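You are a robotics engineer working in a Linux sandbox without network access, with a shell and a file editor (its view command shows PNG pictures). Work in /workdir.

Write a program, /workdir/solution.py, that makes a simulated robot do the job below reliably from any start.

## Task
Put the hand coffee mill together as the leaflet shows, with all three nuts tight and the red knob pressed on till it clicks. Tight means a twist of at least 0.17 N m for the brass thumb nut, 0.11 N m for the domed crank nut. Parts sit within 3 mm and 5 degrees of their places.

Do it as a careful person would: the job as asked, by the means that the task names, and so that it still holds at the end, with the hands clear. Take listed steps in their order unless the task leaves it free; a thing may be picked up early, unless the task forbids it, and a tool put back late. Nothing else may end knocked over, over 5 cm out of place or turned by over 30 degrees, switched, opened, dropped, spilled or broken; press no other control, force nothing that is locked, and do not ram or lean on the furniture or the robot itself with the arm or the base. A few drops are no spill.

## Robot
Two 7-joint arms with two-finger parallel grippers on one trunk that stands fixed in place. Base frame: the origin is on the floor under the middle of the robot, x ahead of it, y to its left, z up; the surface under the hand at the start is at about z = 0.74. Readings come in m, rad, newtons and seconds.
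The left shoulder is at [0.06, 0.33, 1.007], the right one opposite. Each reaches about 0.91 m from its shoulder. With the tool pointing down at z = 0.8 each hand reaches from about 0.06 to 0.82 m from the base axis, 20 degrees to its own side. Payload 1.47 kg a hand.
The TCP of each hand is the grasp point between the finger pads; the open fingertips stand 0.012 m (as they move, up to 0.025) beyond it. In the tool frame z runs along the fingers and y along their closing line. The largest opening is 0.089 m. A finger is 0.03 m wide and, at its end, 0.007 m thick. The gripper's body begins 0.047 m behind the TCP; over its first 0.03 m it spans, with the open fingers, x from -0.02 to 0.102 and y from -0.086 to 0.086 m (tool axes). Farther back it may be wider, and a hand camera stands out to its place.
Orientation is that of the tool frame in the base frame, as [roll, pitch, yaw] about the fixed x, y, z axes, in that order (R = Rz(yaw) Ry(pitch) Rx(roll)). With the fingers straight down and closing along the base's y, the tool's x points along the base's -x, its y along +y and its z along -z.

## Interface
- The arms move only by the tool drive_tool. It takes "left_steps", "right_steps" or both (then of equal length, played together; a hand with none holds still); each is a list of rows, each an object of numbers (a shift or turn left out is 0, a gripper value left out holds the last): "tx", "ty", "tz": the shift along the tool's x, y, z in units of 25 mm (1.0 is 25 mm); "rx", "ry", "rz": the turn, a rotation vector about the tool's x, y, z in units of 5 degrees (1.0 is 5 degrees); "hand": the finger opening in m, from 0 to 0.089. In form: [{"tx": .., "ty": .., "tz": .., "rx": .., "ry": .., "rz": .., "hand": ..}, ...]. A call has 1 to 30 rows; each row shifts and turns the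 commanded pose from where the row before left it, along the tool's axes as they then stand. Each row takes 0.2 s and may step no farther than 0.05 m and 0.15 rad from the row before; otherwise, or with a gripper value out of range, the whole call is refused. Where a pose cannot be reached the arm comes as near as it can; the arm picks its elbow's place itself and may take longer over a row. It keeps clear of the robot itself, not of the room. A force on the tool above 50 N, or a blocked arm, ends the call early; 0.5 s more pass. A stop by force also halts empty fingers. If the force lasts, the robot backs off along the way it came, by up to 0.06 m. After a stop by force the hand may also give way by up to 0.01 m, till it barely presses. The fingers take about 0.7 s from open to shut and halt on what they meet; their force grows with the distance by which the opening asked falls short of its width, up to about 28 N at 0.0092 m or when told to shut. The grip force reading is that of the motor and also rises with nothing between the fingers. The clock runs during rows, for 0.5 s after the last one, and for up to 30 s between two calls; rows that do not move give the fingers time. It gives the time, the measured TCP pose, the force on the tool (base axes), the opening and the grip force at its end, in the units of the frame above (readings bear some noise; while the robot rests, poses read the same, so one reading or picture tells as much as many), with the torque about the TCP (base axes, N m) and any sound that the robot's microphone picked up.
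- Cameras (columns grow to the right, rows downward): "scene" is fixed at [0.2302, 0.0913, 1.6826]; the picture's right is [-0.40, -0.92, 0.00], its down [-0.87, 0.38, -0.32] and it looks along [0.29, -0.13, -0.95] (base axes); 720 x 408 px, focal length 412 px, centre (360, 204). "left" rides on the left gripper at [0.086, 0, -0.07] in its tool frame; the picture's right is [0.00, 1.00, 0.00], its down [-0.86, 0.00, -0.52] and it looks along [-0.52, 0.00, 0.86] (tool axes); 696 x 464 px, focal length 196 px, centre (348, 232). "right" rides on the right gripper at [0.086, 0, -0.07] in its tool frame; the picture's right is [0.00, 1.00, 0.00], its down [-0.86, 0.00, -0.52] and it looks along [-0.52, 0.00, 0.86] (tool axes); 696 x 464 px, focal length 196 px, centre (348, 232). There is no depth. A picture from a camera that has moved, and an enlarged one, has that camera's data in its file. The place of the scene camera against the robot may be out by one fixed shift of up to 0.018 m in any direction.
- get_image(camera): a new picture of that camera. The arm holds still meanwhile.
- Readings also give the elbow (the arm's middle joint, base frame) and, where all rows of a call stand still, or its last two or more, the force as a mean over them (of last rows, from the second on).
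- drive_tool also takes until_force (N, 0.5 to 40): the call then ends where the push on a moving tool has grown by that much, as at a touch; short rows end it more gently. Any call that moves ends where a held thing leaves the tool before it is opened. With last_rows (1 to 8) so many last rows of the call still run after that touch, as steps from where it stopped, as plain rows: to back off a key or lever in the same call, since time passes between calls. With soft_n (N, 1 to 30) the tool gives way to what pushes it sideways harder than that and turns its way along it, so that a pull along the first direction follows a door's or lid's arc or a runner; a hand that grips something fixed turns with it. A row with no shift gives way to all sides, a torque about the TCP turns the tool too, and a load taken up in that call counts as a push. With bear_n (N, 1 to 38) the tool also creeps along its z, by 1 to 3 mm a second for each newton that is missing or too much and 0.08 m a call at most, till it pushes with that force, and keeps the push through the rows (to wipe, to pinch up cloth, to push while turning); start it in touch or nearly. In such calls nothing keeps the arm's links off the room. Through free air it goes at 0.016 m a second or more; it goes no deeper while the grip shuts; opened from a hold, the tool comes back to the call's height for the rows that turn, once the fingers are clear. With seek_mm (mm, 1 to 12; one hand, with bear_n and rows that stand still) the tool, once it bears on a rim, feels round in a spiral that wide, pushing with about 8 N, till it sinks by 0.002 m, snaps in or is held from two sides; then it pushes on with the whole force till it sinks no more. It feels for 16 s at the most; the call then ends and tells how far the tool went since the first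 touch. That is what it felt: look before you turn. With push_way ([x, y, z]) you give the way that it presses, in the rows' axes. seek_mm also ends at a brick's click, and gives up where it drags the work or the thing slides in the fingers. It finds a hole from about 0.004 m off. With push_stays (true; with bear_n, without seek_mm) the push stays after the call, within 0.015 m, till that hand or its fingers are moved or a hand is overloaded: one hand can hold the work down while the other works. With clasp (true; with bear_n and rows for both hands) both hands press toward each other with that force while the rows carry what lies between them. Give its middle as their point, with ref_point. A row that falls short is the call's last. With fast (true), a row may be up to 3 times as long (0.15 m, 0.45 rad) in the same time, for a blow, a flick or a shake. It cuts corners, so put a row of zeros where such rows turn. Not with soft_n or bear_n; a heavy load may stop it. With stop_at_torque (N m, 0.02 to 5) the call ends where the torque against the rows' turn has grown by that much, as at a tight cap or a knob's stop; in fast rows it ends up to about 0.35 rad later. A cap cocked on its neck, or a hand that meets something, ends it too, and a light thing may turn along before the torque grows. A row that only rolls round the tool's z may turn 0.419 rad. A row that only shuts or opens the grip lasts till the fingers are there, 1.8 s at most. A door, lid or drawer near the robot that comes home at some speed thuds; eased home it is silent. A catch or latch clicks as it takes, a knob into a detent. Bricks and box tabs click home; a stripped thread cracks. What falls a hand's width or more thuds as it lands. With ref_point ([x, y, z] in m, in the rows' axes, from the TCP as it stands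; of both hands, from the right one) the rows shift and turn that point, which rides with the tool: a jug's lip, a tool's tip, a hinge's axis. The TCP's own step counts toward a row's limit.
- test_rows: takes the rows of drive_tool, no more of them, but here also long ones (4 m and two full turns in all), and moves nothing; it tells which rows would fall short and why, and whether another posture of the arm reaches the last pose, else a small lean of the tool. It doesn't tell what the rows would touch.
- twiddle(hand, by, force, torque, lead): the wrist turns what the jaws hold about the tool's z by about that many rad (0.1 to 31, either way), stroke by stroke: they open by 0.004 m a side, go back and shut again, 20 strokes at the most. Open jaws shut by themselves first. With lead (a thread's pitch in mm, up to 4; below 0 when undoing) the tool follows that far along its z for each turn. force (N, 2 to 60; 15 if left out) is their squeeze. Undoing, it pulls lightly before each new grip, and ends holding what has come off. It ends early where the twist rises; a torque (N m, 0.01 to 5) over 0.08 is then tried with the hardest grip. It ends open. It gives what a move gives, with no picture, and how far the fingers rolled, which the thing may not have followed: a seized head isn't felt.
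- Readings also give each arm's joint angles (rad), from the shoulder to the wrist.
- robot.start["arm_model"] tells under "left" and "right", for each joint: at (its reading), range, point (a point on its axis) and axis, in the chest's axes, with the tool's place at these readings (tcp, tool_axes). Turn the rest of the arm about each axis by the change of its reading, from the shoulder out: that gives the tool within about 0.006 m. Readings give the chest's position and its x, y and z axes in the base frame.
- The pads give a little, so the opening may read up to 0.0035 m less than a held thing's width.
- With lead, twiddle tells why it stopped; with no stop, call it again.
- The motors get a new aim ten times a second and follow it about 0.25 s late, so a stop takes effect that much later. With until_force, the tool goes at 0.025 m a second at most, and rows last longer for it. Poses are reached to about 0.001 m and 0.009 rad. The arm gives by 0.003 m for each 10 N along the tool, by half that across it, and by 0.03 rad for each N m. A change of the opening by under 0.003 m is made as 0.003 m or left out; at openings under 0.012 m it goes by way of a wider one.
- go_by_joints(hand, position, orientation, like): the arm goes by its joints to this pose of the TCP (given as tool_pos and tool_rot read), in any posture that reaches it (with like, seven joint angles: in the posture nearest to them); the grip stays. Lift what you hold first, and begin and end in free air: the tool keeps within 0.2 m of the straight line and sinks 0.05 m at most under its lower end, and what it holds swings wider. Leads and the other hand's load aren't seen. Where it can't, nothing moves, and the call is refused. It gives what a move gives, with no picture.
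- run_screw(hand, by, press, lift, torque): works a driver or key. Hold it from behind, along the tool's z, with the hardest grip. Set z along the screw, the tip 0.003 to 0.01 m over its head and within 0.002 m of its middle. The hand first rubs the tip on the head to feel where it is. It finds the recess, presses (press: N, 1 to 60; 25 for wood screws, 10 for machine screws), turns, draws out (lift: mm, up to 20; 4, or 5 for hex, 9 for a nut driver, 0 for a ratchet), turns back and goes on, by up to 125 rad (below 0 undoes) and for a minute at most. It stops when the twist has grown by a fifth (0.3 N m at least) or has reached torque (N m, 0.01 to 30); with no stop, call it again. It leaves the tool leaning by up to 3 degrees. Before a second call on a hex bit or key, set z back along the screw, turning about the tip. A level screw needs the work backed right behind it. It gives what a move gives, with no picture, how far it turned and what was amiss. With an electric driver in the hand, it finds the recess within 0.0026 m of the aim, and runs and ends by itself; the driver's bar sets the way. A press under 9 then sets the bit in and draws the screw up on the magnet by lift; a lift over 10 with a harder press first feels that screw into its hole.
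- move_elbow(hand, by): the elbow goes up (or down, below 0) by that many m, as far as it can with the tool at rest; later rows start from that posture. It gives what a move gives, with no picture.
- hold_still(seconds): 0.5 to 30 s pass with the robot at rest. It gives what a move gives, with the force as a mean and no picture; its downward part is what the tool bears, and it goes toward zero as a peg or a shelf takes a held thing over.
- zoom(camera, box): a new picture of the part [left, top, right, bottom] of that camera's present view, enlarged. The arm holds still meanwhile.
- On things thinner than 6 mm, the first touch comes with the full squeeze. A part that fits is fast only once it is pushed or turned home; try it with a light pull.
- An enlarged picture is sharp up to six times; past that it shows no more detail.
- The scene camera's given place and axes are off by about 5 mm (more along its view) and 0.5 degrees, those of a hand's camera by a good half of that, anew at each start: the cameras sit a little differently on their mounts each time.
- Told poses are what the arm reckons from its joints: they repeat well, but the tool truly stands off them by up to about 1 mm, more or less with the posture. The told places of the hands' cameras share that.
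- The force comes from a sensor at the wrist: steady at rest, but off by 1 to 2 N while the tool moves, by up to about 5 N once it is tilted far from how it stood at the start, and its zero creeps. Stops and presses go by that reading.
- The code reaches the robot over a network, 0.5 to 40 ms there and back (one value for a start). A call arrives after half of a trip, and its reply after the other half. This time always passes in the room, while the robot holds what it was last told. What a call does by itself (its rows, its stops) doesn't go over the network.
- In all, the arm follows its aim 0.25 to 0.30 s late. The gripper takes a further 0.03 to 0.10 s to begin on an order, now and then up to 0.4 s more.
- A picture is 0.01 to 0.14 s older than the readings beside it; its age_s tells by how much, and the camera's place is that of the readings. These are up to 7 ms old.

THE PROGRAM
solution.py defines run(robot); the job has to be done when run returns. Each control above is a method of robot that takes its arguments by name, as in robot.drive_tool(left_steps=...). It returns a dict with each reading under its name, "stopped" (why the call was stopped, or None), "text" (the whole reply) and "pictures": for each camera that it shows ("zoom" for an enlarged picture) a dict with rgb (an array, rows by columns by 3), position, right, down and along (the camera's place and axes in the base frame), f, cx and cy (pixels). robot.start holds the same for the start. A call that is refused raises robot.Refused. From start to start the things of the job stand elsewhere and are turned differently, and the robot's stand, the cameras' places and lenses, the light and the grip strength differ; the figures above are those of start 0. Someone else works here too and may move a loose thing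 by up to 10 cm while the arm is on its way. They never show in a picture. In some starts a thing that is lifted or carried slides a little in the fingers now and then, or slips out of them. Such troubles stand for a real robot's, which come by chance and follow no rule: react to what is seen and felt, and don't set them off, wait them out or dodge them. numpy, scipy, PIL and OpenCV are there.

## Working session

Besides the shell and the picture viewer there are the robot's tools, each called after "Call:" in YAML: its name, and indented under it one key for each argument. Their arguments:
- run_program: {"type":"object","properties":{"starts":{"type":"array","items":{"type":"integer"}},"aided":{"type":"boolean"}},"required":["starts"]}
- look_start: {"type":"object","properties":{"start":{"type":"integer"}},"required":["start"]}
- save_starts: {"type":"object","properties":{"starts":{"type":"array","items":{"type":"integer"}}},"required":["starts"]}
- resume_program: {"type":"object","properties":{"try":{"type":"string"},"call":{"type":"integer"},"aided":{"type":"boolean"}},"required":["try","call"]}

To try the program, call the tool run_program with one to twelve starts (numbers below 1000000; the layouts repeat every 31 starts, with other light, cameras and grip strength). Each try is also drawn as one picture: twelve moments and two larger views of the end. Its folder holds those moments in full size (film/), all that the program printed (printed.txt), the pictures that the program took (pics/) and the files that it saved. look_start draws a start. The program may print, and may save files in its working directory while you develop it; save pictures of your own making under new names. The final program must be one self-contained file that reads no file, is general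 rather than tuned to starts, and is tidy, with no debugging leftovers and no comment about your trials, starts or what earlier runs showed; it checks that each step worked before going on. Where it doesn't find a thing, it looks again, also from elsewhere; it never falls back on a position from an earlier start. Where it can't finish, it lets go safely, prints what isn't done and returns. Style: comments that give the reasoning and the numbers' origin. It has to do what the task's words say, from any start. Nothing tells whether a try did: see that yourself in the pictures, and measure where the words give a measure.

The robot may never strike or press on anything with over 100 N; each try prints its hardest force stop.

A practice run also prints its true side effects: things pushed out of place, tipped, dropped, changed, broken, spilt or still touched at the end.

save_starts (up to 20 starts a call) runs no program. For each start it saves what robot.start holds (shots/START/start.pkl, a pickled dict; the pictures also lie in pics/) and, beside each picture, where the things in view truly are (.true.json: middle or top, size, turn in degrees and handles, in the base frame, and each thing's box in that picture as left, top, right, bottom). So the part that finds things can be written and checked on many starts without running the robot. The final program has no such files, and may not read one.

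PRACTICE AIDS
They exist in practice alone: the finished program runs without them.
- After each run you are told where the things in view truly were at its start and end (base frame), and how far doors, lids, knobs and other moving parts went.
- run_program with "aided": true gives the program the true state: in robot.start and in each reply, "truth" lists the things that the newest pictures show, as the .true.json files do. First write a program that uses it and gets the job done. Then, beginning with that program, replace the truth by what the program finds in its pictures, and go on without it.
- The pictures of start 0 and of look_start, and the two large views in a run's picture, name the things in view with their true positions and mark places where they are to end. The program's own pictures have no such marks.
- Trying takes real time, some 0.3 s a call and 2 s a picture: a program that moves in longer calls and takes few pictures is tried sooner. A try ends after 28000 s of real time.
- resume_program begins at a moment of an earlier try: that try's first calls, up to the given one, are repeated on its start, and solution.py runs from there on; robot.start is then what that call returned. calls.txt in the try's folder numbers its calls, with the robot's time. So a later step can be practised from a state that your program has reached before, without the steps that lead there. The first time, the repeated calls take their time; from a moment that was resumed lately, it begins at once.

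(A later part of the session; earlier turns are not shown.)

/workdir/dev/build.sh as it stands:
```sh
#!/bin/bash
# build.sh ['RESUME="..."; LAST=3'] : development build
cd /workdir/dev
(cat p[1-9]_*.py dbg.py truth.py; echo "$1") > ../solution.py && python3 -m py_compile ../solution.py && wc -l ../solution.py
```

```bash
cd /workdir/dev; ./build.sh; cat lg.sh; cat off.py | head -60
```

```text
1927 ../solution.py
#!/bin/bash
# lg.sh run_start 'from-regex' lines [v] : log excerpt; v keeps the calls
f=/workdir/runs/$1/log.txt
awk -v p="$2" '$0 ~ p {f=1} f' $f | if [ -z "$4" ]; then grep -v "^   #"; else cat; fi | head -n $3 | sed -E 's/ +/ /g; s/\[ /[/g; s/ \]/]/g; s/np.float64//g' | cut -c1-${W:-150}
import sys,glob,json
sys.path.insert(0,'/workdir/dev')
exec(''.join(open(f).read() for f in sorted(glob.glob('/workdir/dev/p[1-9]_*.py'))+['/workdir/dev/dbg.py','/workdir/dev/truth.py']))
import lay
log=print
class Fake:
    def __init__(s,n): s.start=pickle.load(open(f'/workdir/shots/{n}/start.pkl','rb'))
def rim(view, pose, r, z, at=(0,0), reach=1.2, quiet=False, arc=None):
    """circle fit in the plane z of the part frame"""
    c=np.array([at[0],at[1],z],float); a=np.linspace(0,2*np.pi,120,endpoint=False)
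    for rc in np.geomspace(reach,0.25,8):
        d=np.c_[np.cos(a),np.sin(a),0*a]; P=pose.outward(c+r*d); T=np.c_[-np.sin(a),np.cos(a),0*a]@pose.R.T
        ok=view.shows(P); sc=view.f/view.eye.inward(P)[:,2].mean()
        uv,n=view.normals(P,T); off,st=view.nearest_edges(uv,n,max(rc*sc,1.5))
        J=np.array([((view.project(P+1e-3*m)-uv)*n).sum(1)*1e3/sc for m in (pose.R[:,0],pose.R[:,1],d@pose.R.T)]).T
        x=robust_step(J,off/sc,ok*(st>0.015)*1.0,rc/2.5,np.zeros(3),[5,5,5]); c[:2]+=x[:2]; r+=x[2]
    e=pose.inward(view.eye.p)-c
    if not quiet: print(f'  z{z} r {r:.2f} centre {c[:2]} eye {e} inl {np.mean(ok*(st>0.015)*(abs(off/sc)<.12)):.2f}')
    return c,r,e
def V(run,n): return load_view(glob.glob(f'/workdir/runs/{run}_*/ov/{n:03d}_*.pkl')[0] if isinstance(run,str) else glob.glob(f'/workdir/runs/{run:03d}_*/ov/{n:03d}_*.pkl')[0])
def crop(view,c,half,size=400,items=(),gain=1.4):
    u=view.project(np.array(c,float)); sc=view.f/view.eye.inward(np.array(c,float))[2]; k=size/(2*half*sc)
    M=np.array([[k,0,size/2-k*u[0]],[0,k,size/2-k*u[1]]]); im=cv2.warpAffine(cv2.convertScaleAbs(view.rgb[...,::-1],alpha=gain),M,(size,size),flags=cv2.INTER_CUBIC)
    for j,(sh,p) in enumerate(items):
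        for w in view.project(edges_in(view,sh,p)[0]):
            w=M@[*w,1]; cv2.circle(im,(int(w[0]*16),int(w[1]*16)),16,((0,255,0),(255,0,255))[j%2],-1,cv2.LINE_AA,4)
    return im
def sheet(ims,cols,f='/tmp/m1.png'):
    ims=ims+[ims[0]*0]*(-len(ims)%cols); cv2.imwrite(f,np.vstack([np.hstack(ims[i:i+cols]) for i in range(0,len(ims),cols)]))
def tri(views, pose, r, z, at=(0,0), reach=1.0):
    A=[];b=[];R=[]
    for v in views:
        c,rr,e=rim(v,pose,r,z,at,reach,True); d=unit(e); M=np.eye(3)-np.outer(d,d); A.append(M); b.append(M@c); R.append((rr,e[2]))
    x=np.linalg.lstsq(np.vstack(A),np.concatenate(b),rcond=None)[0]
    print('  tri',x,'r',np.array([rr*(1-(x[2]-z)/h) for rr,h in R]),'res',np.array([np.linalg.norm(M@x-y) for M,y in zip(A,b)])); return x
def V2(run,n):
    """start-0 view of the old runs with the parallax-corrected camera"""
    v,P=V(run,n); T=pickle.load(open('/workdir/dev/camtruth.pkl','rb'))
    side='left' if v.tool.inward(v.eye.p)[0]<85 else 'right'
    old=v.eye; v.eye=v.tool@Pose(*T[0,side])
    return v,[Pose(p.p+(lambda q:(lambda d:v.eye.p+d*(q[2]-v.eye.p[2])/d[2]-q)(v.eye.R@old.inward(q)))(p.p+20*UP),p.R) for p in P]
```

Call:
run_program:
  starts: [31,32,33,36,38,40,41,46]
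  aided: true

```text
start 31: the program ran to its end; ended at 1204 s after 618 calls; force stops 0; side effects: none; picture: runs/041_start31/film.png
truly, at the start (base frame, m): grounds drawer middle [0.565, 0.121, 0.759], turned -101.0 degrees; ring burr middle [0.43, -0.002, 0.752], turned 39.0 degrees; burr spindle middle [0.743, -0.24, 0.816], turned -90.0 degrees; bean hopper middle [0.632, -0.179, 0.765], turned -48.0 degrees; white bearing bush middle [0.414, -0.152, 0.751], turned -171.0 degrees; wooden hopper cover middle [0.706, 0.135, 0.745], turned -4.0 degrees; brass spacer collar middle [0.464, 0.17, 0.745], turned 39.0 degrees; crank arm middle [0.342, 0.129, 0.753], turned -159.0 degrees; brass thumb nut middle [0.544, 0.04, 0.749], turned -114.0 degrees; brass thumb nut middle [0.491, -0.143, 0.749], turned -144.0 degrees; domed crank nut middle [0.493, 0.041, 0.751], turned -115.0 degrees; red crank knob middle [0.659, -0.298, 0.754], turned 169.0 degrees; black handwheel middle [0.498, 0.248, 0.746], turned -90.0 degrees; black handwheel middle [0.574, 0.248, 0.746], turned -90.0 degrees; drip tower stand middle [0.533, -0.395, 0.854], turned -90.0 degrees; blue index cap middle [0.462, 0.428, 0.747], turned -90.0 degrees
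truly, at the end (base frame, m): grounds drawer middle [0.635, -0.035, 0.771], turned -91.0 degrees; ring burr middle [0.666, -0.036, 0.825], turned -113.0 degrees; burr spindle middle [0.666, -0.035, 0.86], turned -96.0 degrees; bean hopper middle [0.667, -0.036, 0.85], turned -92.0 degrees; white bearing bush middle [0.667, -0.036, 0.877], turned 148.0 degrees; wooden hopper cover middle [0.667, -0.036, 0.88], turned 2.0 degrees; brass spacer collar middle [0.667, -0.036, 0.894], turned -53.0 degrees; crank arm middle [0.666, -0.074, 0.911], turned -91.0 degrees; brass thumb nut middle [0.714, -0.086, 0.841], turned -65.0 degrees; brass thumb nut middle [0.619, 0.014, 0.84], turned 95.0 degrees; domed crank nut middle [0.666, -0.035, 0.922], turned -135.0 degrees; red crank knob middle [0.665, -0.116, 0.926], turned -157.0 degrees; blue index cap middle [0.462, 0.428, 0.747], turned -90.0 degrees; white stone filter middle [0.403, -0.532, 0.757], turned -90.0 degrees; red index cap middle [0.462, 0.488, 0.747], turned -90.0 degrees; coffee carafe middle [0.488, -0.532, 0.776], turned -90.0 degrees
stand the spindle in: the spindle does not go in
tighten the first thumb nut: the left arm has no free way to [613.  11. 892.]
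put the collar on: the collar slipped out of the fingers
the mill is put together

start 32: the program ran to its end; ended at 522 s after 280 calls; force stops 0; side effects: none; picture: runs/041_start32/film.png
truly, at the start (base frame, m): grounds drawer middle [0.635, 0.197, 0.759], turned -52.0 degrees; ring burr middle [0.558, -0.021, 0.752], turned -24.0 degrees; burr spindle middle [0.794, -0.19, 0.816], turned -91.0 degrees; bean hopper middle [0.688, -0.12, 0.765], turned -45.0 degrees; white bearing bush middle [0.734, -0.252, 0.751], turned 88.0 degrees; wooden hopper cover middle [0.75, 0.156, 0.745], turned 2.0 degrees; brass spacer collar middle [0.518, 0.198, 0.745], turned -58.0 degrees; crank arm middle [0.516, -0.114, 0.753], turned 172.0 degrees; brass thumb nut middle [0.557, 0.095, 0.749], turned 163.0 degrees; brass thumb nut middle [0.444, 0.104, 0.749], turned 95.0 degrees; domed crank nut middle [0.428, -0.14, 0.751], turned 12.0 degrees; red crank knob middle [0.545, -0.232, 0.754], turned 80.0 degrees; black handwheel middle [0.548, 0.298, 0.746], turned -90.0 degrees; black handwheel middle [0.624, 0.298, 0.746], turned -90.0 degrees; coffee mill box middle [0.71, 0.015, 0.791], turned -90.0 degrees; drip tower stand middle [0.583, -0.345, 0.854], turned -90.0 degrees
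truly, at the end (base frame, m): grounds drawer middle [0.687, 0.015, 0.771], turned -90.0 degrees; ring burr middle [0.718, 0.015, 0.825], turned 109.0 degrees; burr spindle middle [0.718, 0.015, 0.86], turned -72.0 degrees; bean hopper middle [0.688, -0.12, 0.765], turned -45.0 degrees; white bearing bush middle [0.734, -0.252, 0.751], turned 88.0 degrees; wooden hopper cover middle [0.75, 0.156, 0.745], turned 2.0 degrees; brass spacer collar middle [0.518, 0.198, 0.745], turned -58.0 degrees; crank arm middle [0.516, -0.114, 0.753], turned 172.0 degrees; brass thumb nut middle [0.557, 0.095, 0.749], turned 163.0 degrees; brass thumb nut middle [0.444, 0.104, 0.749], turned 95.0 degrees; domed crank nut middle [0.428, -0.14, 0.751], turned 12.0 degrees; red crank knob middle [0.545, -0.232, 0.754], turned 80.0 degrees; white stone filter middle [0.453, -0.482, 0.757], turned -90.0 degrees; steel knurled nut middle [0.453, -0.548, 0.749], turned -90.0 degrees; coffee carafe middle [0.538, -0.482, 0.776], turned -90.0 degrees; blue index cap middle [0.512, 0.478, 0.747], turned -90.0 degrees
lead the drawer into its slot: the drawer does not go in
put the hopper on: the fingers met something above the hopper
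put the hopper on: the fingers met something above the hopper
put the hopper on: the fingers met something above the hopper
put the hopper on: the fingers met something above the hopper
put the hopper on: the fingers met something above the hopper
not done: put the hopper on; tighten the first thumb nut; tighten the second thumb nut; put the bush on; put the cover on; put the collar on; put the crank on; tighten the domed nut; press the knob on; turn the crank to its place

start 33: the program ran to its end; ended at 1155 s after 610 calls; force stops 0; side effects: none; picture: runs/041_start33/film.png
truly, at the start (base frame, m): grounds drawer middle [0.454, 0.125, 0.759], turned -28.0 degrees; ring burr middle [0.651, -0.297, 0.752], turned 173.0 degrees; burr spindle middle [0.743, -0.24, 0.816], turned -90.0 degrees; bean hopper middle [0.638, -0.17, 0.765], turned -45.0 degrees; white bearing bush middle [0.608, 0.124, 0.751], turned -135.0 degrees; wooden hopper cover middle [0.694, 0.152, 0.745], turned -94.0 degrees; brass spacer collar middle [0.401, -0.137, 0.745], turned -1.0 degrees; crank arm middle [0.496, -0.031, 0.753], turned -85.0 degrees; brass thumb nut middle [0.452, -0.195, 0.749], turned -124.0 degrees; brass thumb nut middle [0.403, 0.0, 0.749], turned -22.0 degrees; domed crank nut middle [0.517, -0.144, 0.751], turned -157.0 degrees; red crank knob middle [0.441, -0.071, 0.754], turned -56.0 degrees; black handwheel middle [0.498, 0.248, 0.746], turned -90.0 degrees; black handwheel middle [0.574, 0.248, 0.746], turned -90.0 degrees; drip tower stand middle [0.533, -0.395, 0.854], turned -90.0 degrees; coffee mill box middle [0.66, -0.035, 0.791], turned -90.0 degrees
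truly, at the end (base frame, m): grounds drawer middle [0.634, -0.034, 0.771], turned -90.0 degrees; ring burr middle [0.664, -0.033, 0.825], turned -121.0 degrees; burr spindle middle [0.665, -0.033, 0.86], turned -94.0 degrees; bean hopper middle [0.665, -0.033, 0.85], turned 90.0 degrees; white bearing bush middle [0.665, -0.034, 0.877], turned -124.0 degrees; wooden hopper cover middle [0.665, -0.034, 0.88], turned -131.0 degrees; brass spacer collar middle [0.665, -0.034, 0.894], turned -48.0 degrees; crank arm middle [0.665, -0.073, 0.911], turned -90.0 degrees; brass thumb nut middle [0.616, 0.016, 0.84], turned 136.0 degrees; brass thumb nut middle [0.714, -0.082, 0.841], turned -177.0 degrees; domed crank nut middle [0.664, -0.034, 0.922], turned 177.0 degrees; red crank knob middle [0.664, -0.115, 0.926], turned -159.0 degrees; blue index cap middle [0.462, 0.428, 0.747], turned -90.0 degrees; white stone filter middle [0.403, -0.532, 0.757], turned -90.0 degrees; red index cap middle [0.462, 0.488, 0.747], turned -90.0 degrees; coffee carafe middle [0.488, -0.532, 0.776], turned -90.0 degrees
put the hopper on: the fingers met something above the hopper
put the hopper on: the hopper is not where it was
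the mill is put together

start 36: the program ran to its end; ended at 641 s after 294 calls; force stops 0; side effects: none; picture: runs/041_start36/film.png
truly, at the start (base frame, m): grounds drawer middle [0.586, 0.12, 0.759], turned -90.0 degrees; ring burr middle [0.855, -0.297, 0.752], turned 124.0 degrees; burr spindle middle [0.672, -0.284, 0.816], turned -92.0 degrees; bean hopper middle [0.618, -0.173, 0.765], turned -63.0 degrees; white bearing bush middle [0.487, -0.06, 0.751], turned 142.0 degrees; wooden hopper cover middle [0.717, 0.11, 0.745], turned 27.0 degrees; brass spacer collar middle [0.475, -0.267, 0.745], turned 68.0 degrees; crank arm middle [0.618, 0.19, 0.753], turned 5.0 degrees; brass thumb nut middle [0.412, 0.025, 0.749], turned -64.0 degrees; brass thumb nut middle [0.461, 0.127, 0.749], turned 73.0 degrees; domed crank nut middle [0.378, -0.275, 0.751], turned -40.0 degrees; red crank knob middle [0.496, 0.046, 0.754], turned 156.0 degrees; black handwheel middle [0.498, 0.248, 0.746], turned -90.0 degrees; black handwheel middle [0.574, 0.248, 0.746], turned -90.0 degrees; drip tower stand middle [0.533, -0.395, 0.854], turned -90.0 degrees; black handwheel middle [0.65, 0.248, 0.746], turned -90.0 degrees
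truly, at the end (base frame, m): grounds drawer middle [0.637, -0.034, 0.771], turned -90.0 degrees; ring burr middle [0.668, -0.034, 0.825], turned 37.0 degrees; burr spindle middle [0.668, -0.034, 0.86], turned -68.0 degrees; bean hopper middle [0.618, -0.173, 0.765], turned -63.0 degrees; white bearing bush middle [0.396, -0.052, 0.751], turned -136.0 degrees; wooden hopper cover middle [0.717, 0.11, 0.745], turned 27.0 degrees; brass spacer collar middle [0.475, -0.267, 0.745], turned 68.0 degrees; crank arm middle [0.618, 0.19, 0.753], turned 5.0 degrees; brass thumb nut middle [0.412, 0.025, 0.749], turned -64.0 degrees; brass thumb nut middle [0.461, 0.127, 0.749], turned 73.0 degrees; domed crank nut middle [0.378, -0.275, 0.751], turned -40.0 degrees; red crank knob middle [0.496, 0.046, 0.754], turned 156.0 degrees; blue index cap middle [0.462, 0.428, 0.747], turned -90.0 degrees; white stone filter middle [0.403, -0.532, 0.757], turned -90.0 degrees; red index cap middle [0.462, 0.488, 0.747], turned -90.0 degrees; coffee carafe middle [0.488, -0.532, 0.776], turned -90.0 degrees
lead the drawer into its slot: the drawer has moved
lead the drawer into its slot: the fingers did not close on the drawer
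put the ring burr in: the right arm has no free way to [ 846. -297.  841.]
put the ring burr in: the right arm has no free way to [634. -82. 884.]
put the ring burr in: the right arm has no free way to [ 521.  -35. 1046.]
put the hopper on: the fingers met something above the hopper
put the hopper on: the fingers met something above the hopper
put the hopper on: the fingers met something above the hopper
put the hopper on: the fingers met something above the hopper
put the hopper on: the fingers met something above the hopper
not done: put the hopper on; tighten the first thumb nut; tighten the second thumb nut; put the bush on; put the cover on; put the collar on; put the crank on; tighten the domed nut; press the knob on; turn the crank to its place

start 38: the program ran to its end; ended at 1236 s after 652 calls; force stops 0; side effects: none; picture: runs/041_start38/film.png
truly, at the start (base frame, m): grounds drawer middle [0.625, 0.053, 0.759], turned -101.0 degrees; ring burr middle [0.55, -0.261, 0.752], turned -106.0 degrees; burr spindle middle [0.793, -0.34, 0.816], turned -90.0 degrees; bean hopper middle [0.654, -0.288, 0.765], turned -35.0 degrees; white bearing bush middle [0.899, -0.394, 0.751], turned 7.0 degrees; wooden hopper cover middle [0.758, 0.024, 0.745], turned -61.0 degrees; brass spacer collar middle [0.504, -0.172, 0.745], turned 24.0 degrees; crank arm middle [0.563, -0.082, 0.753], turned -41.0 degrees; brass thumb nut middle [0.477, -0.263, 0.749], turned 5.0 degrees; brass thumb nut middle [0.527, 0.057, 0.749], turned -14.0 degrees; domed crank nut middle [0.427, -0.165, 0.751], turned 24.0 degrees; red crank knob middle [0.478, -0.373, 0.754], turned 116.0 degrees; black handwheel middle [0.548, 0.148, 0.746], turned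 -90.0 degrees; black handwheel middle [0.624, 0.148, 0.746], turned -90.0 degrees; drip tower stand middle [0.583, -0.495, 0.854], turned -90.0 degrees; blue index cap middle [0.512, 0.328, 0.747], turned -90.0 degrees
truly, at the end (base frame, m): grounds drawer middle [0.685, -0.136, 0.771], turned -91.0 degrees; ring burr middle [0.716, -0.137, 0.825], turned -1.0 degrees; burr spindle middle [0.716, -0.137, 0.86], turned -95.0 degrees; bean hopper middle [0.717, -0.137, 0.85], turned -92.0 degrees; white bearing bush middle [0.716, -0.137, 0.877], turned 11.0 degrees; wooden hopper cover middle [0.717, -0.137, 0.88], turned -38.0 degrees; brass spacer collar middle [0.717, -0.137, 0.894], turned 158.0 degrees; crank arm middle [0.715, -0.176, 0.911], turned -92.0 degrees; brass thumb nut middle [0.764, -0.187, 0.841], turned -107.0 degrees; brass thumb nut middle [0.669, -0.086, 0.84], turned -122.0 degrees; domed crank nut middle [0.717, -0.137, 0.922], turned -155.0 degrees; red crank knob middle [0.713, -0.218, 0.926], turned -170.0 degrees; red index cap middle [0.512, 0.388, 0.747], turned -90.0 degrees; green index cap middle [0.512, 0.448, 0.747], turned -90.0 degrees; blue index cap middle [0.512, 0.328, 0.747], turned -90.0 degrees; drip tower stand middle [0.583, -0.491, 0.854], turned -93.0 degrees
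put the hopper on: the fingers met something above the hopper
put the hopper on: the hopper does not go in
put the bush on: no hand has room at [ 705. -136.  905.]
the mill is put together

start 40: the program ran to its end; ended at 1178 s after 611 calls; force stops 0; side effects: none; picture: runs/041_start40/film.png
truly, at the start (base frame, m): grounds drawer middle [0.621, 0.127, 0.759], turned 73.0 degrees; ring burr middle [0.563, -0.247, 0.752], turned -91.0 degrees; burr spindle middle [0.716, -0.279, 0.816], turned -90.0 degrees; bean hopper middle [0.638, -0.17, 0.765], turned -45.0 degrees; white bearing bush middle [0.399, -0.172, 0.751], turned 8.0 degrees; wooden hopper cover middle [0.732, 0.144, 0.745], turned -178.0 degrees; brass spacer collar middle [0.525, 0.159, 0.745], turned -95.0 degrees; crank arm middle [0.419, 0.154, 0.753], turned 144.0 degrees; brass thumb nut middle [0.505, 0.086, 0.749], turned -100.0 degrees; brass thumb nut middle [0.469, -0.106, 0.749], turned -154.0 degrees; domed crank nut middle [0.39, -0.27, 0.751], turned 1.0 degrees; red crank knob middle [0.48, -0.022, 0.754], turned 172.0 degrees; black handwheel middle [0.498, 0.248, 0.746], turned -90.0 degrees; black handwheel middle [0.574, 0.248, 0.746], turned -90.0 degrees; black handwheel middle [0.65, 0.248, 0.746], turned -90.0 degrees; drip tower stand middle [0.533, -0.395, 0.854], turned -90.0 degrees
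truly, at the end (base frame, m): grounds drawer middle [0.635, -0.035, 0.771], turned -90.0 degrees; ring burr middle [0.666, -0.035, 0.825], turned -77.0 degrees; burr spindle middle [0.666, -0.034, 0.86], turned -94.0 degrees; bean hopper middle [0.666, -0.035, 0.85], turned -91.0 degrees; white bearing bush middle [0.666, -0.034, 0.877], turned -34.0 degrees; wooden hopper cover middle [0.666, -0.035, 0.88], turned 167.0 degrees; brass spacer collar middle [0.666, -0.034, 0.894], turned -96.0 degrees; crank arm middle [0.665, -0.073, 0.911], turned -91.0 degrees; brass thumb nut middle [0.617, 0.015, 0.84], turned 61.0 degrees; brass thumb nut middle [0.714, -0.084, 0.841], turned 21.0 degrees; domed crank nut middle [0.666, -0.034, 0.922], turned 124.0 degrees; red crank knob middle [0.664, -0.115, 0.926], turned 179.0 degrees; blue index cap middle [0.462, 0.428, 0.747], turned -90.0 degrees; white stone filter middle [0.403, -0.532, 0.757], turned -90.0 degrees; red index cap middle [0.462, 0.488, 0.747], turned -90.0 degrees; coffee carafe middle [0.488, -0.532, 0.776], turned -90.0 degrees
stand the spindle in: the spindle has moved
put the hopper on: the hopper is not where it was
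put the hopper on: the fingers met something above the hopper
put the bush on: no hand has room at [658. -35. 906.]
the mill is put together

start 41: the program ran to its end; ended at 267 s after 125 calls; force stops 0; side effects: mill nut is still touched; picture: runs/041_start41/film.png
truly, at the start (base frame, m): grounds drawer middle [0.72, 0.184, 0.759], turned 176.0 degrees; ring burr middle [0.583, -0.177, 0.752], turned -88.0 degrees; burr spindle middle [0.788, -0.237, 0.816], turned -79.0 degrees; bean hopper middle [0.688, -0.12, 0.765], turned -45.0 degrees; white bearing bush middle [0.677, -0.234, 0.751], turned 108.0 degrees; wooden hopper cover middle [0.561, 0.216, 0.745], turned -126.0 degrees; brass spacer collar middle [0.433, -0.01, 0.745], turned 30.0 degrees; crank arm middle [0.541, 0.1, 0.753], turned -78.0 degrees; brass thumb nut middle [0.556, -0.097, 0.749], turned -63.0 degrees; brass thumb nut middle [0.591, 0.003, 0.749], turned 78.0 degrees; domed crank nut middle [0.527, -0.19, 0.751], turned 175.0 degrees; red crank knob middle [0.439, 0.11, 0.754], turned 144.0 degrees; black handwheel middle [0.548, 0.298, 0.746], turned -90.0 degrees; black handwheel middle [0.624, 0.298, 0.746], turned -90.0 degrees; coffee mill box middle [0.71, 0.015, 0.791], turned -90.0 degrees; black handwheel middle [0.7, 0.298, 0.746], turned -90.0 degrees
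truly, at the end (base frame, m): grounds drawer middle [0.582, 0.0, 0.766], turned -62.0 degrees; ring burr middle [0.583, -0.177, 0.752], turned -88.0 degrees; burr spindle middle [0.788, -0.237, 0.816], turned -79.0 degrees; bean hopper middle [0.688, -0.12, 0.765], turned -45.0 degrees; white bearing bush middle [0.677, -0.234, 0.751], turned 108.0 degrees; wooden hopper cover middle [0.561, 0.216, 0.745], turned -126.0 degrees; brass spacer collar middle [0.433, -0.01, 0.745], turned 30.0 degrees; crank arm middle [0.419, -0.15, 0.753], turned 90.0 degrees; brass thumb nut middle [0.554, -0.099, 0.99], turned -63.0 degrees; brass thumb nut middle [0.357, -0.046, 0.749], turned 167.0 degrees; domed crank nut middle [0.527, -0.19, 0.751], turned 175.0 degrees; red crank knob middle [0.439, 0.11, 0.754], turned 144.0 degrees; coffee mill box middle [0.71, 0.015, 0.791], turned -90.0 degrees; drip tower stand middle [0.583, -0.342, 0.854], turned -93.0 degrees; white stone filter middle [0.453, -0.482, 0.757], turned -90.0 degrees; steel knurled nut middle [0.453, -0.548, 0.749], turned -90.0 degrees
lead the drawer into its slot: the drawer slipped out of the fingers
lead the drawer into its slot: the fingers met something above the thumb nut
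lead the drawer into its slot: no hand has room at [366.  44. 768.]
lead the drawer into its slot: no hand has room at [366.  44. 768.]
lead the drawer into its slot: no hand has room at [366.  44. 768.]
clearing the hands: no hand has room at [366.  44. 768.]
not done: lead the drawer into its slot; push the drawer home; put the ring burr in; stand the spindle in; put the hopper on; tighten the first thumb nut; tighten the second thumb nut; put the bush on; put the cover on; put the collar on; put the crank on; tighten the domed nut; press the knob on; turn the crank to its place

start 46: the program ran to its end; ended at 1087 s after 556 calls; force stops 0; side effects: none; picture: runs/041_start46/film.png
truly, at the start (base frame, m): grounds drawer middle [0.637, 0.239, 0.759], turned 10.0 degrees; ring burr middle [0.389, -0.077, 0.752], turned 22.0 degrees; burr spindle middle [0.744, -0.16, 0.816], turned -88.0 degrees; bean hopper middle [0.63, -0.11, 0.765], turned -16.0 degrees; white bearing bush middle [0.399, 0.024, 0.751], turned 119.0 degrees; wooden hopper cover middle [0.745, 0.269, 0.745], turned -92.0 degrees; brass spacer collar middle [0.761, -0.05, 0.745], turned 2.0 degrees; crank arm middle [0.428, 0.226, 0.753], turned -173.0 degrees; brass thumb nut middle [0.503, -0.025, 0.749], turned 178.0 degrees; brass thumb nut middle [0.501, 0.103, 0.749], turned 51.0 degrees; domed crank nut middle [0.526, 0.168, 0.751], turned -135.0 degrees; red crank knob middle [0.466, 0.165, 0.754], turned 45.0 degrees; black handwheel middle [0.498, 0.348, 0.746], turned -90.0 degrees; black handwheel middle [0.574, 0.348, 0.746], turned -90.0 degrees; coffee mill box middle [0.66, 0.065, 0.791], turned -90.0 degrees; drip tower stand middle [0.533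, -0.295, 0.854], turned -90.0 degrees
truly, at the end (base frame, m): grounds drawer middle [0.636, 0.063, 0.771], turned -92.0 degrees; ring burr middle [0.667, 0.062, 0.825], turned 173.0 degrees; burr spindle middle [0.668, 0.062, 0.86], turned -61.0 degrees; bean hopper middle [0.667, 0.062, 0.85], turned -92.0 degrees; white bearing bush middle [0.667, 0.062, 0.877], turned -104.0 degrees; wooden hopper cover middle [0.668, 0.061, 0.88], turned -90.0 degrees; brass spacer collar middle [0.668, 0.062, 0.894], turned -38.0 degrees; crank arm middle [0.688, 0.027, 0.911], turned -61.0 degrees; brass thumb nut middle [0.62, 0.113, 0.84], turned 152.0 degrees; brass thumb nut middle [0.714, 0.011, 0.841], turned 10.0 degrees; domed crank nut middle [0.406, 0.079, 0.751], turned 52.0 degrees; red crank knob middle [0.358, -0.014, 0.754], turned -141.0 degrees; white stone filter middle [0.403, -0.432, 0.757], turned -90.0 degrees; steel knurled nut middle [0.403, -0.498, 0.749], turned -90.0 degrees; coffee carafe middle [0.488, -0.432, 0.776], turned -90.0 degrees; peg block middle [0.293, -0.577, 0.756], turned -90.0 degrees
put the hopper on: the hopper slipped out of the fingers
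put the crank on: the crank is not on its seat
put the crank on: the fingers did not close on the crank
put the crank on: the fingers did not close on the crank
put the crank on: row 1 steps farther than a row can; nothing moved
put the crank on: the left arm has no free way to [170. -12. 890.]
not done: put the crank on; tighten the domed nut; press the knob on; turn the crank to its place
```

```bash
cd /workdir; W=220 dev/lg.sh 041_start32 '== put the hopper' 40 v; echo; W=220 dev/lg.sh 041_start32 '== lead the drawer' 70 v
```

```text
== put the hopper on call 202 clock 345.5 real 604 cpu 61
plan hopper 4.9 ('right', 30, 60)
 #203 t348.2 r drive 2 p[696.1 2.6 995.] F[0.2, 0.1, -1.0] M[0.03, -0.05, 0.02] w22.1
 #204 t350.7 r drive 6 p[686.1 -126.6 854.] F[0.5, 0.0, -0.5] M[0.05, 0.02, 0.06] w22.1
 #205 t352.7 r drive 1 p[685.7 -127.9 852.9] F[0.6, 0.2, -0.5] M[0.03, 0.03, 0.05] w69.7
look hopper [688.61 -118.77 740.] [-0.9 2.01 -0.] 0.2 sup 0.70 colour 0.56
 #207 t353.7 r drive 1 p[684.6 -124.8 843.9] F[0.5, -0.2, -0.1] M[0.05, 0.03, 0.06] w69.7
 #208 t355.8 r drive 10 {'until_force': 6} p[688. -115.1 823.8] F[0.6, -0.2, -0.3] M[0.07, 0.04, 0.07] w69.7 the right forearm leant on something, up to 46 N hardest press of base, trunk or arm so far: 34 N stops so far:
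TROUBLE put the hopper on the fingers met something above the hopper
 #209 t356.8 r drive 1 p[688.9 -116.2 824.9] F[0.7, 0.0, -0.3] M[0.05, 0.06, 0.07] w75.5 hardest press of base, trunk or arm so far: 34 N stops so far: 1
 #210 t359.7 r drive 12 {'until_force': 10} p[688.5 -116.7 885.3] F[0.3, -0.2, -0.4] M[0.07, 0.0, 0.05] w75.5 hardest press of base, trunk or arm so far: 34 N stops so far: 1
 #211 t362.7 r drive 11 p[520.1 -34.9 1045.7] F[-0.1, 0.2, -0.8] M[-0.02, -0.09, 0.0] w75.5 hardest press of base, trunk or arm so far: 34 N stops so far: 1
mill? [720.13 14.02 740.] -0.2 match 0.53 sup 0.54
 #214 t365.8 r drive 5 p[649. -119.6 965.9] F[-0.1, 0.1, -0.9] M[0.0, -0.12, 0.0] w75.5 hardest press of base, trunk or arm so far: 34 N stops so far: 1
 #215 t366.8 r drive 1 p[649. -119.5 966.] F[-0.3, 0.2, -0.8] M[-0.02, -0.12, 0.0] w88.7 hardest press of base, trunk or arm so far: 34 N stops so far: 1
search hopper 0.43 [689. -121. 765.] 0.39 [691. -129. 770.] 0.29 [696. -109. 770.] 0.27 [688. -120. 766.]
 #217 t371.9 r drive 2 p[650.4 -120.1 901.5] F[-0.1, 0.0, -0.7] M[0.01, -0.1, 0.01] w88.7 hardest press of base, trunk or arm so far: 34 N stops so far: 1
 #219 t374.1 r drive 7 p[664. -239.7 900.8] F[-0.2, 0.0, -0.3] M[-0.03, -0.06, 0.01] w88.7 hardest press of base, trunk or arm so far: 34 N stops so far: 1
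inspect hopper [689.38 -120.24 763.63] tilt 1 sup 0.73 colour 0.61 1:0.72 1:0.73 92:0.25 91:0.26 179:0.42 179:0.34
== put the hopper on call 220 clock 374.1 real 665 cpu 84
plan hopper 4.9 ('right', 30, 60)
 #221 t395.1 r drive 18 p[686.5 -125.9 852.7] F[0.4, -0.4, -0.4] M[0.08, 0.02, 0.06] w88.7 hardest press of base, trunk or arm so far: 34 N stops so far: 1
 #222 t396.0 r drive 1 p[686.5 -125.9 852.6] F[0.5, -0.2, -0.3] M[0.06, 0.03, 0.05] w69.7 hardest press of base, trunk or arm so far: 34 N stops so far: 1
look hopper [688.52 -119.19 738.63] [-0.84 1.27 0.] -0.4 sup 0.70 colour 0.66
 #224 t397.0 r drive 1 p[685.1 -124.9 842.] F[0.6, -0.1, -0.5] M[0.06, 0.03, 0.06] w69.7 hardest press of base, trunk or arm so far: 34 N stops so far: 1
 #225 t398.2 r drive 10 {'until_force': 6} p[685.1 -124.7 832.6] F[0.7, -0.1, -0.3] M[0.05, 0.05, 0.07] w69.7 the right forearm leant on something, up to 15 N hardest press of base, trunk or arm so far: 34 N stops so far
TROUBLE put the hopper on the fingers met something above the hopper
 #226 t399.1 r drive 1 p[685. -124.7 832.6] F[0.7, -0.3, -0.2] M[0.06, 0.05, 0.07] w75.5 hardest press of base, trunk or arm so far: 34 N stops so far: 2
 #227 t402.1 r drive 12 {'until_force': 10} p[684.4 -124.3 893.3] F[0.4, -0.2, -0.4] M[0.07, 0.01, 0.05] w75.5 hardest press of base, trunk or arm so far: 34 N stops so far: 2
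 #228 t405.1 r drive 11 p[520.1 -35.6 1047.] F[-0.1, -0.1, -0.8] M[0.01, -0.11, 0.01] w75.5 hardest press of base, trunk or arm so far: 34 N stops so far: 2
mill? [720.06 14.43 740.] -3.8 match 0.48 sup 0.39
 #231 t407.6 r drive 5 p[649.1 -117.9 966.6] F[-0.5, 0.2, -0.8] M[0.0, -0.15, 0.0] w75.5 hardest press of base, trunk or arm so far: 34 N stops so far: 2
 #232 t408.5 r drive 1 p[649.1 -118.4 966.4] F[-0.1, -0.1, -0.8] M[0.02, -0.09, 0.03] w88.7 hardest press of base, trunk or arm so far: 34 N stops so far: 2
search hopper 0.44 [690. -120. 765.] 0.38 [691. -129. 770.] 0.27 [689. -120. 766.] 0.27 [693. -131. 766.]
 #234 t413.0 r drive 2 p[650.5 -120.3 902.] F[0.0, 0.1, -0.4] M[0.01, -0.08, 0.01] w88.7 hardest press of base, trunk or arm so far: 34 N stops so far: 2
 #236 t415.1 r drive 7 p[664.7 -240.1 901.8] F[-0.3, 0.3, -0.8] M[-0.09, -0.09, -0.01] w88.7 hardest press of base, trunk or arm so far: 34 N stops so far: 2
inspect hopper [689.15 -120.13 763.25] tilt 1 sup 0.69 colour 0.62 1:0.69 1:0.69 92:0.20 89:0.19 179:0.39 179:0.31
== put the hopper on call 237 clock 415.1 real 721 cpu 102
plan hopper 4.9 ('right', 30, 60)
 #238 t431.9 r drive 18 p[685.1 -126.1 852.6] F[0.3, 0.2, -0.4] M[0.01, 0.01, 0.03] w88.7 hardest press of base, trunk or arm so far: 34 N stops so far: 2

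== lead the drawer into its slot call 39 clock 77.4 real 178 cpu 39
plan ring burr 3.7 ('right', 30, -15)
 #40 t88.8 l drive 9 p[310.3 400. 1070.1] F[-0.4, -0.2, 0.5] M[0.04, -0.02, 0.0] w88.4
 #41 t94.6 r drive 21 p[555.5 -21. 842.6] F[-0.1, 0.3, -0.9] M[-0.05, -0.09, 0.0] w88.7
 #42 t96.3 r drive 1 p[555.5 -21. 842.6] F[-0.1, 0.3, -0.8] M[-0.05, -0.08, -0.01] w53.7
look ring burr [559.61 -21.81 740.] [-0.36 0.03 -0.] 0.0 sup 0.72 colour 0.91
 #44 t97.2 r drive 1 p[555.1 -21. 831.8] F[-0.1, 0.5, -0.8] M[-0.07, -0.08, -0.02] w53.7
 #45 t99.8 r drive 10 {'until_force': 6} p[554.9 -20.8 782.5] F[-0.1, 0.3, -0.8] M[-0.05, -0.08, -0.01] w53.7
look ring burr [559.32 -21.91 740.] [-0.29 -0.1 -0.] -0.0 sup 0.68 colour 0.91
 #47 t101.5 r drive 1 p[554.8 -20.8 782.8] F[0.0, 0.4, -0.9] M[-0.07, -0.07, 0.0] w43.2
 #48 t103.0 r drive 5 p[554.8 -20.8 842.1] F[-0.3, 0.2, -1.9] M[-0.04, -0.09, 0.0] w43.2
 T ring burr [558. -22. 811.] -24.0 [44. 44. 24.]
gauge ring burr [0.93 0.07 -1.19] [-0.53 -6.35 0.01] sup [0.7 0.69 0.66 0.74] 
 #50 t107.0 r drive 12 p[445.1 3.9 844.5] F[-0.1, 0.3, -1.7] M[-0.09, 0.0, 0.0] w43.2
 T ring burr [445. 1. 814.] -99.0 [44. 44. 24.]
 #51 t109.8 r drive 11 {'until_force': 5} p[445. 3.8 793.9] F[-0.2, 0.4, -1.4] M[-0.08, -0.02, 0.0] w43.2
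 T ring burr [445. 1. 763.] -99.0 [44. 44. 24.]
 #52 t111.8 r drive 13 {'until_force': 3} p[445.2 3.8 782.7] F[-0.1, 0.2, 0.0] M[-0.05, -0.01, 0.01] w43.2 stopped in row 8 (right hand): TOUCH
 T ring burr [445. 1. 752.] -99.0 [44. 44. 24.]
 #53 t112.8 r drive 1 p[445.2 3.8 782.7] F[-0.3, 0.1, -0.3] M[-0.05, -0.03, 0.01] w54.1
 #54 t114.2 r drive 4 p[445.2 3.8 843.1] F[-0.2, 0.4, -0.4] M[-0.1, -0.03, 0.0] w54.1
plan drawer 4.5 ('right', 30, 38)
 #55 t119.4 r drive 20 p[605.5 173.2 831.5] F[0.2, 0.1, -0.8] M[0.03, -0.04, 0.03] w54.1
 #56 t120.4 r drive 1 p[605.6 173.2 831.7] F[0.3, 0.0, -0.8] M[0.05, -0.03, 0.04] w74.8
look drawer [612.68 179.53 740.] [1.28 1.2 -0.] -0.2 sup 0.37 colour 0.90
 #58 t121.3 r drive 1 p[606.9 175.2 821.6] F[0.3, 0.1, -0.6] M[0.03, -0.02, 0.03] w74.8
 #59 t123.8 r drive 10 {'until_force': 6} p[606.7 174.7 772.1] F[0.1, -0.1, -0.6] M[0.06, -0.05, 0.04] w74.8
look drawer [612.71 179.23 740.] [0.03 -0.29 -0.] 0.0 sup 0.32 colour 0.89
 #61 t125.5 r drive 1 p[606.6 174.6 771.9] F[0.0, -0.1, -0.6] M[0.05, -0.05, 0.03] w65.3
 #62 t127.0 r drive 5 p[606.6 174. 831.5] F[0.1, 0.2, -1.3] M[0.01, -0.04, 0.01] w65.3
 T grounds drawer [635. 196. 819.] -52.0 [65. 111. 39.]
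gauge drawer [-0.5 -0.02 -0.73] [0.79 65.09 4.78] sup [0.38 0.42 0.54 0.43] SLID
 #64 t130.8 r drive 11 p[541.2 7. 925.6] F[0.0, 0.4, -1.3] M[-0.05, -0.05, -0.01] w65.3
 T grounds drawer [577. 7. 911.] -90.0 [65. 111. 39.]
 #65 t132.2 r drive 4 p[554.4 15. 876.1] F[0.2, 0.4, -1.4] M[-0.04, -0.03, 0.0] w65.3
 T grounds drawer [590. 15. 861.] -90.0 [65. 111. 39.]
gauge drawer [0.52 0.45 1.56] [-0.32 -24.95 3.3] sup [0.57 0.57 0.52 0.48] 
mill [719.62 14.12 740.] [0.3 -1.3 -0.] -0.2 sup 0.82
 #67 t133.6 r drive 1 p[554.4 14.6 854.4] F[0.0, 0.4, -1.5] M[-0.05, -0.06, -0.01] w65.3
 T grounds drawer [590. 15. 840.] -91.0 [65. 111. 39.]
 #68 t136.8 r drive 13 {'until_force': 4} p[553.6 14.8 793.] F[0.0, 0.4, -1.2] M[-0.04, -0.05, -0.01] w65.3
 T grounds drawer [590. 15. 779.] -91.0 [65. 111. 39.]
 #69 t138.7 r drive 14 {'until_force': 2} p[554. 14.3 786.3] F[0.0, 0.3, -1.4] M[-0.03, -0.07, 0.0] w65.3 stopped in row 7 (right hand): TOUCH
 T grounds drawer [590. 14. 773.] -91.0 [65. 111. 39.]
plate 3.1086090984815202
 #70 t139.5 r drive 1 p[554.3 14.5 787.7] F[-0.1, 0.3, -1.4] M[-0.04, -0.07, 0.0] w65.3
 T grounds drawer [590. 14. 775.] -91.0 [65. 111. 39.]
 #71 t141.3 r drive 30 {'until_force': 3} p[563.3 15.1 788.1] F[-0.5, 0.3, -1.3] M[-0.06, -0.04, -0.02] w65.3 stopped in row 6 (right hand): TOUCH
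 T grounds drawer [599. 15. 775.] -91.0 [65. 111. 39.]
insert drawer 0 [0. 0. 0.] short 62.9 [-0.7 -0.1 0.1]
 #72 t142.2 r drive 1 p[562.3 14.5 787.8] F[-0.1, 0.5, -1.4] M[-0.06, -0.07, -0.01] w65.3
 #73 t143.6 r drive 30 {'until_force': 5} p[563.5 14.7 787.4] F[-0.8, 0.2, -1.1] M[-0.03, -0.05, 0.01] w65.3 stopped in row 4 (right hand): TOUCH
insert drawer 1 [0. 0. 0.] short 62.7 [-1. -0.2 0.3]
 #74 t144.5 r drive 1 p[562.3 15.3 788.6] F[0.0, 0.3, -1.1] M[-0.04, -0.03, -0.01] w65.3
 #75 t145.9 r drive 30 {'until_force': 5} p[563.7 15.8 787.6] F[-0.6, 0.2, -1.1] M[-0.03, -0.08, 0.0] w65.3 stopped in row 4 (right hand): TOUCH
insert drawer 2 [-0. 0.8 0.] short 62.5 [-0.8 -0.2 0.3]
 #76 t146.8 r drive 1 p[562.3 14.9 788.3] F[-0.1, 0.3, -1.2] M[-0.03, -0.05, 0.0] w65.3
 T grounds drawer [598. 14. 777.] -91.0 [65. 111. 39.]
 #77 t148.1 r drive 30 {'until_force': 5} p[564. 15.5 787.6] F[-0.8, 0.3, -1.6] M[-0.05, -0.06, 0.01] w64.9 stopped in row 4 (right hand): TOUCH
insert drawer 3 [-0. 0.4 0.69] short 62.2 [-1. -0.1 -0.2]
 #78 t149.0 r drive 1 p[562.4 14.2 788.3] F[-0.1, 0.5, -1.4] M[-0.06, -0.07, -0.03] w64.9
 #79 t150.3 r drive 30 {'until_force': 5} p[564.2 14.4 787.8] F[-0.6, 0.3, -1.6] M[-0.05, -0.02, 0.01] w64.9 stopped in row 4 (right hand): TOUCH
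insert drawer 4 [0. -0.4 0.69] short 62.0 [-0.8 -0.1 -0.2]
 #80 t151.2 r drive 1 p[562.7 13.8 787.8] F[-0.4, 0.4, -1.2] M[-0.05, -0.08, -0.01] w64.9
 #81 t152.5 r drive 30 {'until_force': 5} p[564.2 14. 787.] F[-0.6, 0.5, -1.4] M[-0.06, -0.06, -0.01] w64.9 stopped in row 4 (right hand): TOUCH
 T grounds drawer [600. 14. 776.] -91.0 [65. 111. 39.]
insert drawer 5 [0. -0.8 -0.] short 62.0 [-0.8 0.1 0.]
 #82 t153.3 r drive 1 p[563. 14.8 786.8] F[-0.1, 0.4, -1.3] M[-0.06, -0.06, -0.01] w64.9
 T grounds drawer [598. 14. 776.] -91.0 [65. 111. 39.]
 #83 t154.7 r drive 30 {'until_force': 5} p[564.6 14.4 786.3] F[-0.9, 0.2, -1.0] M[-0.02, -0.03, 0.02] w64.9 stopped in row 4 (right hand): TOUCH
```

```bash
cd /workdir; ls runs/041_start32 runs/041_start32/film; sed -n 200,210p runs/041_start32/calls.txt | cut -c1-300; grep -c leant runs/041_start*/log.txt; grep -h leant runs/041_start*/log.txt | sed -E 's/ +/ /g' | cut -c1-220
```

```text
runs/041_start32:
calls.txt
film
film.png
log.txt
ov
pics
printed.txt
solution.py
state_0.pkl
state_113.pkl
state_133.pkl
state_140.pkl
state_181.pkl
state_202.pkl
state_220.pkl
state_237.pkl
state_254.pkl
state_271.pkl
state_39.pkl

runs/041_start32/film:
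00_0s.png
01_25s.png
02_55s.png
03_89s.png
04_113s.png
05_145s.png
06_170s.png
07_215s.png
08_269s.png
09_334s.png
10_395s.png
11_522s.png
200 344.1 s drive_tool
201 345.5 s drive_tool
202 345.5 s zoom
203 348.2 s drive_tool
204 350.7 s drive_tool
205 352.7 s drive_tool
206 352.7 s zoom
207 353.7 s drive_tool
208 355.8 s drive_tool
209 356.8 s drive_tool
210 359.7 s drive_tool
runs/041_start31/log.txt:0
runs/041_start32/log.txt:8
runs/041_start33/log.txt:3
runs/041_start36/log.txt:8
runs/041_start38/log.txt:2
runs/041_start40/log.txt:5
runs/041_start41/log.txt:4
runs/041_start46/log.txt:0
 #208 t355.8 r drive 10 {'until_force': 6} p[ 688. -115.1 823.8] F[0.6, -0.2, -0.3] M[0.07, 0.04, 0.07] w69.7 the right forearm leant on something, up to 46 N hardest press of base, trunk or arm so far: 34 N stops so far
 #225 t398.2 r drive 10 {'until_force': 6} p[ 685.1 -124.7 832.6] F[0.7, -0.1, -0.3] M[0.05, 0.05, 0.07] w69.7 the right forearm leant on something, up to 15 N hardest press of base, trunk or arm so far: 34 N stops so fa
 #242 t435.7 r drive 10 {'until_force': 6} p[ 696.1 -121.3 833.6] F[0.7, 0.6, 0.5] M[-0.04, 0.08, 0.06] w69.7 the right forearm leant on something, up to 58 N hardest press of base, trunk or arm so far: 57 N stops so far
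 #243 t436.7 r drive 1 p[ 696.2 -122.7 834. ] F[0.4, -0.3, -0.5] M[0.09, 0.01, 0.06] w75.5 the right forearm leant on something, up to 17 N hardest press of base, trunk or arm so far: 57 N stops so far: 3
 #259 t474.1 r drive 11 {'until_force': 6} p[ 696.8 -124.1 832.7] F[0.4, -0.1, -0.7] M[0.07, 0.0, 0.05] w69.7 the right forearm leant on something, up to 53 N hardest press of base, trunk or arm so far: 57 N stops so far
 #276 t512.2 r drive 11 {'until_force': 6} p[ 696.6 -123. 830. ] F[0.6, -0.2, -0.5] M[0.06, 0.02, 0.07] w69.7 the right forearm leant on something, up to 57 N hardest press of base, trunk or arm so far: 57 N stops so far
 #277 t512.9 r drive 1 p[ 696.7 -123.8 830.4] F[0.5, -0.1, -0.5] M[0.06, 0.01, 0.06] w75.5 the right forearm leant on something, up to 14 N hardest press of base, trunk or arm so far: 57 N stops so far: 5
 #278 t515.9 r drive 12 {'until_force': 10} p[ 695.8 -124.9 889.2] F[0.5, 0.1, -0.6] M[0.04, 0.01, 0.05] w75.5 the right forearm leant on something, up to 5 N hardest press of base, trunk or arm so far: 57 N stops so far
 #176 t299.5 r drive 11 {'until_force': 6} p[ 637.7 -167. 822. ] F[-0.7, 0.3, -0.8] M[0.02, -0.13, -0.06] w69.1 the right forearm leant on something, up to 39 N hardest press of base, trunk or arm so far: 31 N stops so f
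 #177 t300.5 r drive 1 p[ 638.4 -167.9 822.4] F[-0.8, 0.3, -0.8] M[0.01, -0.14, -0.07] w75.3 the right forearm leant on something, up to 5 N hardest press of base, trunk or arm so far: 31 N stops so far: 1
 #178 t303.4 r drive 12 {'until_force': 10} p[ 638.2 -168.9 881.7] F[-0.7, 0.3, -1.2] M[0.03, -0.14, -0.06] w75.3 the right forearm leant on something, up to 5 N hardest press of base, trunk or arm so far: 31 N stops so 
 #218 t458.1 r drive 11 {'until_force': 6} p[ 626.9 -177.7 815.6] F[0.0, -0.1, -0.5] M[0.06, -0.02, 0.01] w69.2 the right wrist leant on something, up to 57 N hardest press of base, trunk or arm so far: 57 N stops so far
 #219 t459.1 r drive 1 p[ 626.6 -176.6 816. ] F[-0.4, -0.2, -0.3] M[0.05, -0.06, -0.02] w75.2 the right wrist leant on something, up to 7 N hardest press of base, trunk or arm so far: 57 N stops so far: 1
 #220 t462.0 r drive 12 {'until_force': 10} p[ 625.6 -177.7 875.2] F[-0.3, 0.0, -0.3] M[0.04, -0.05, -0.02] w75.2 the right forearm leant on something, up to 5 N hardest press of base, trunk or arm so far: 57 N stops so 
 #236 t501.7 r drive 10 {'until_force': 6} p[ 622.7 -173.9 826.8] F[-0.3, -0.1, -0.2] M[0.02, -0.04, -0.02] w70.0 the right forearm leant on something, up to 67 N hardest press of base, trunk or arm so far: 66 N stops so
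 #254 t543.4 r drive 11 {'until_force': 6} p[ 620.8 -175.2 830. ] F[-0.2, -0.2, -0.6] M[0.07, -0.05, 0.0] w70.0 the right forearm leant on something, up to 44 N hardest press of base, trunk or arm so far: 66 N stops so f
 #255 t544.4 r drive 1 p[ 620.9 -175.2 830. ] F[-0.4, -0.3, -0.2] M[0.07, -0.06, -0.01] w76.0 the right forearm leant on something, up to 5 N hardest press of base, trunk or arm so far: 66 N stops so far: 3
 #272 t588.3 r drive 10 {'until_force': 6} p[ 615.2 -177.6 826.3] F[-0.2, -0.5, -0.4] M[0.09, -0.06, 0.0] w70.0 the right forearm leant on something, up to 13 N hardest press of base, trunk or arm so far: 66 N stops so f
 #290 t631.3 r drive 10 {'until_force': 6} p[ 617. -176.3 825.3] F[-0.3, -0.1, -0.1] M[0.02, -0.05, -0.01] w70.0 the right forearm leant on something, up to 26 N hardest press of base, trunk or arm so far: 66 N stops so 
 #150 t278.1 r drive 10 {'until_force': 6} p[ 652.2 -293.1 814.5] F[0.1, 0.0, -0.3] M[0.02, 0.0, 0.0] w69.2 the right forearm leant on something, up to 29 N stops so far: 1 stopped in row 8 (right hand): the arm was bloc
 #152 t282.1 r drive 12 {'until_force': 10} p[ 651.6 -292.5 874.8] F[0.1, 0.3, -0.7] M[0.03, -0.03, -0.02] w75.2 the right forearm leant on something, up to 5 N stops so far: 1
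 #185 t346.8 r drive 11 {'until_force': 6} p[ 691. -190.1 818.9] F[0.7, 0.2, 0.3] M[-0.04, 0.1, 0.06] w69.9 the right forearm leant on something, up to 28 N stops so far: 1 stopped in row 9 (right hand): the arm was bloc
 #186 t347.7 r drive 1 p[ 690.9 -190.1 819.2] F[0.8, 0.3, 0.6] M[-0.07, 0.14, 0.06] w75.9 the right forearm leant on something, up to 7 N stops so far: 1
 #187 t350.7 r drive 12 {'until_force': 10} p[ 691.1 -191.1 878.9] F[0.5, 0.2, 0.3] M[-0.04, 0.07, 0.04] w75.9 the right forearm leant on something, up to 5 N stops so far: 1
 #202 t386.7 r drive 10 {'until_force': 6} p[ 687.1 -193.4 793.4] F[0.9, 0.2, 0.0] M[-0.04, 0.11, 0.07] w69.9 the right forearm leant on something, up to 9 N stops so far: 1
 #205 t389.9 r drive 5 p[ 686.6 -193.6 852.8] F[0.9, 0.0, -1.6] M[-0.03, 0.13, 0.07] w60.1 the right forearm leant on something, up to 4 N stops so far: 1
 #99 t214.8 r drive 1 p[ 558.6 -100.3 828.3] F[0.7, 0.2, 1.1] M[-0.1, 0.09, 0.06] w34.9 the right forearm leant on something, up to 13 N
 #100 t216.0 r drive 11 {'until_force': 6} p[560.6 -94.9 828.7] F[0.7, 0.4, 1.4] M[-0.15, 0.11, 0.05] w34.9 the right forearm leant on something, up to 45 N hardest press of base, trunk or arm so far: 37 N stops so far: 
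 #101 t216.7 r drive 1 p[561.1 -94.4 829. ] F[0.6, 0.1, 1.2] M[-0.1, 0.07, 0.05] w40.7 the right forearm leant on something, up to 11 N hardest press of base, trunk or arm so far: 37 N stops so far: 1
 #102 t219.6 r drive 12 {'until_force': 10} p[560.7 -96.1 886.6] F[0.5, 0.3, 1.1] M[-0.12, 0.07, 0.03] w40.7 the right forearm leant on something, up to 8 N hardest press of base, trunk or arm so far: 37 N stops so far: 
```

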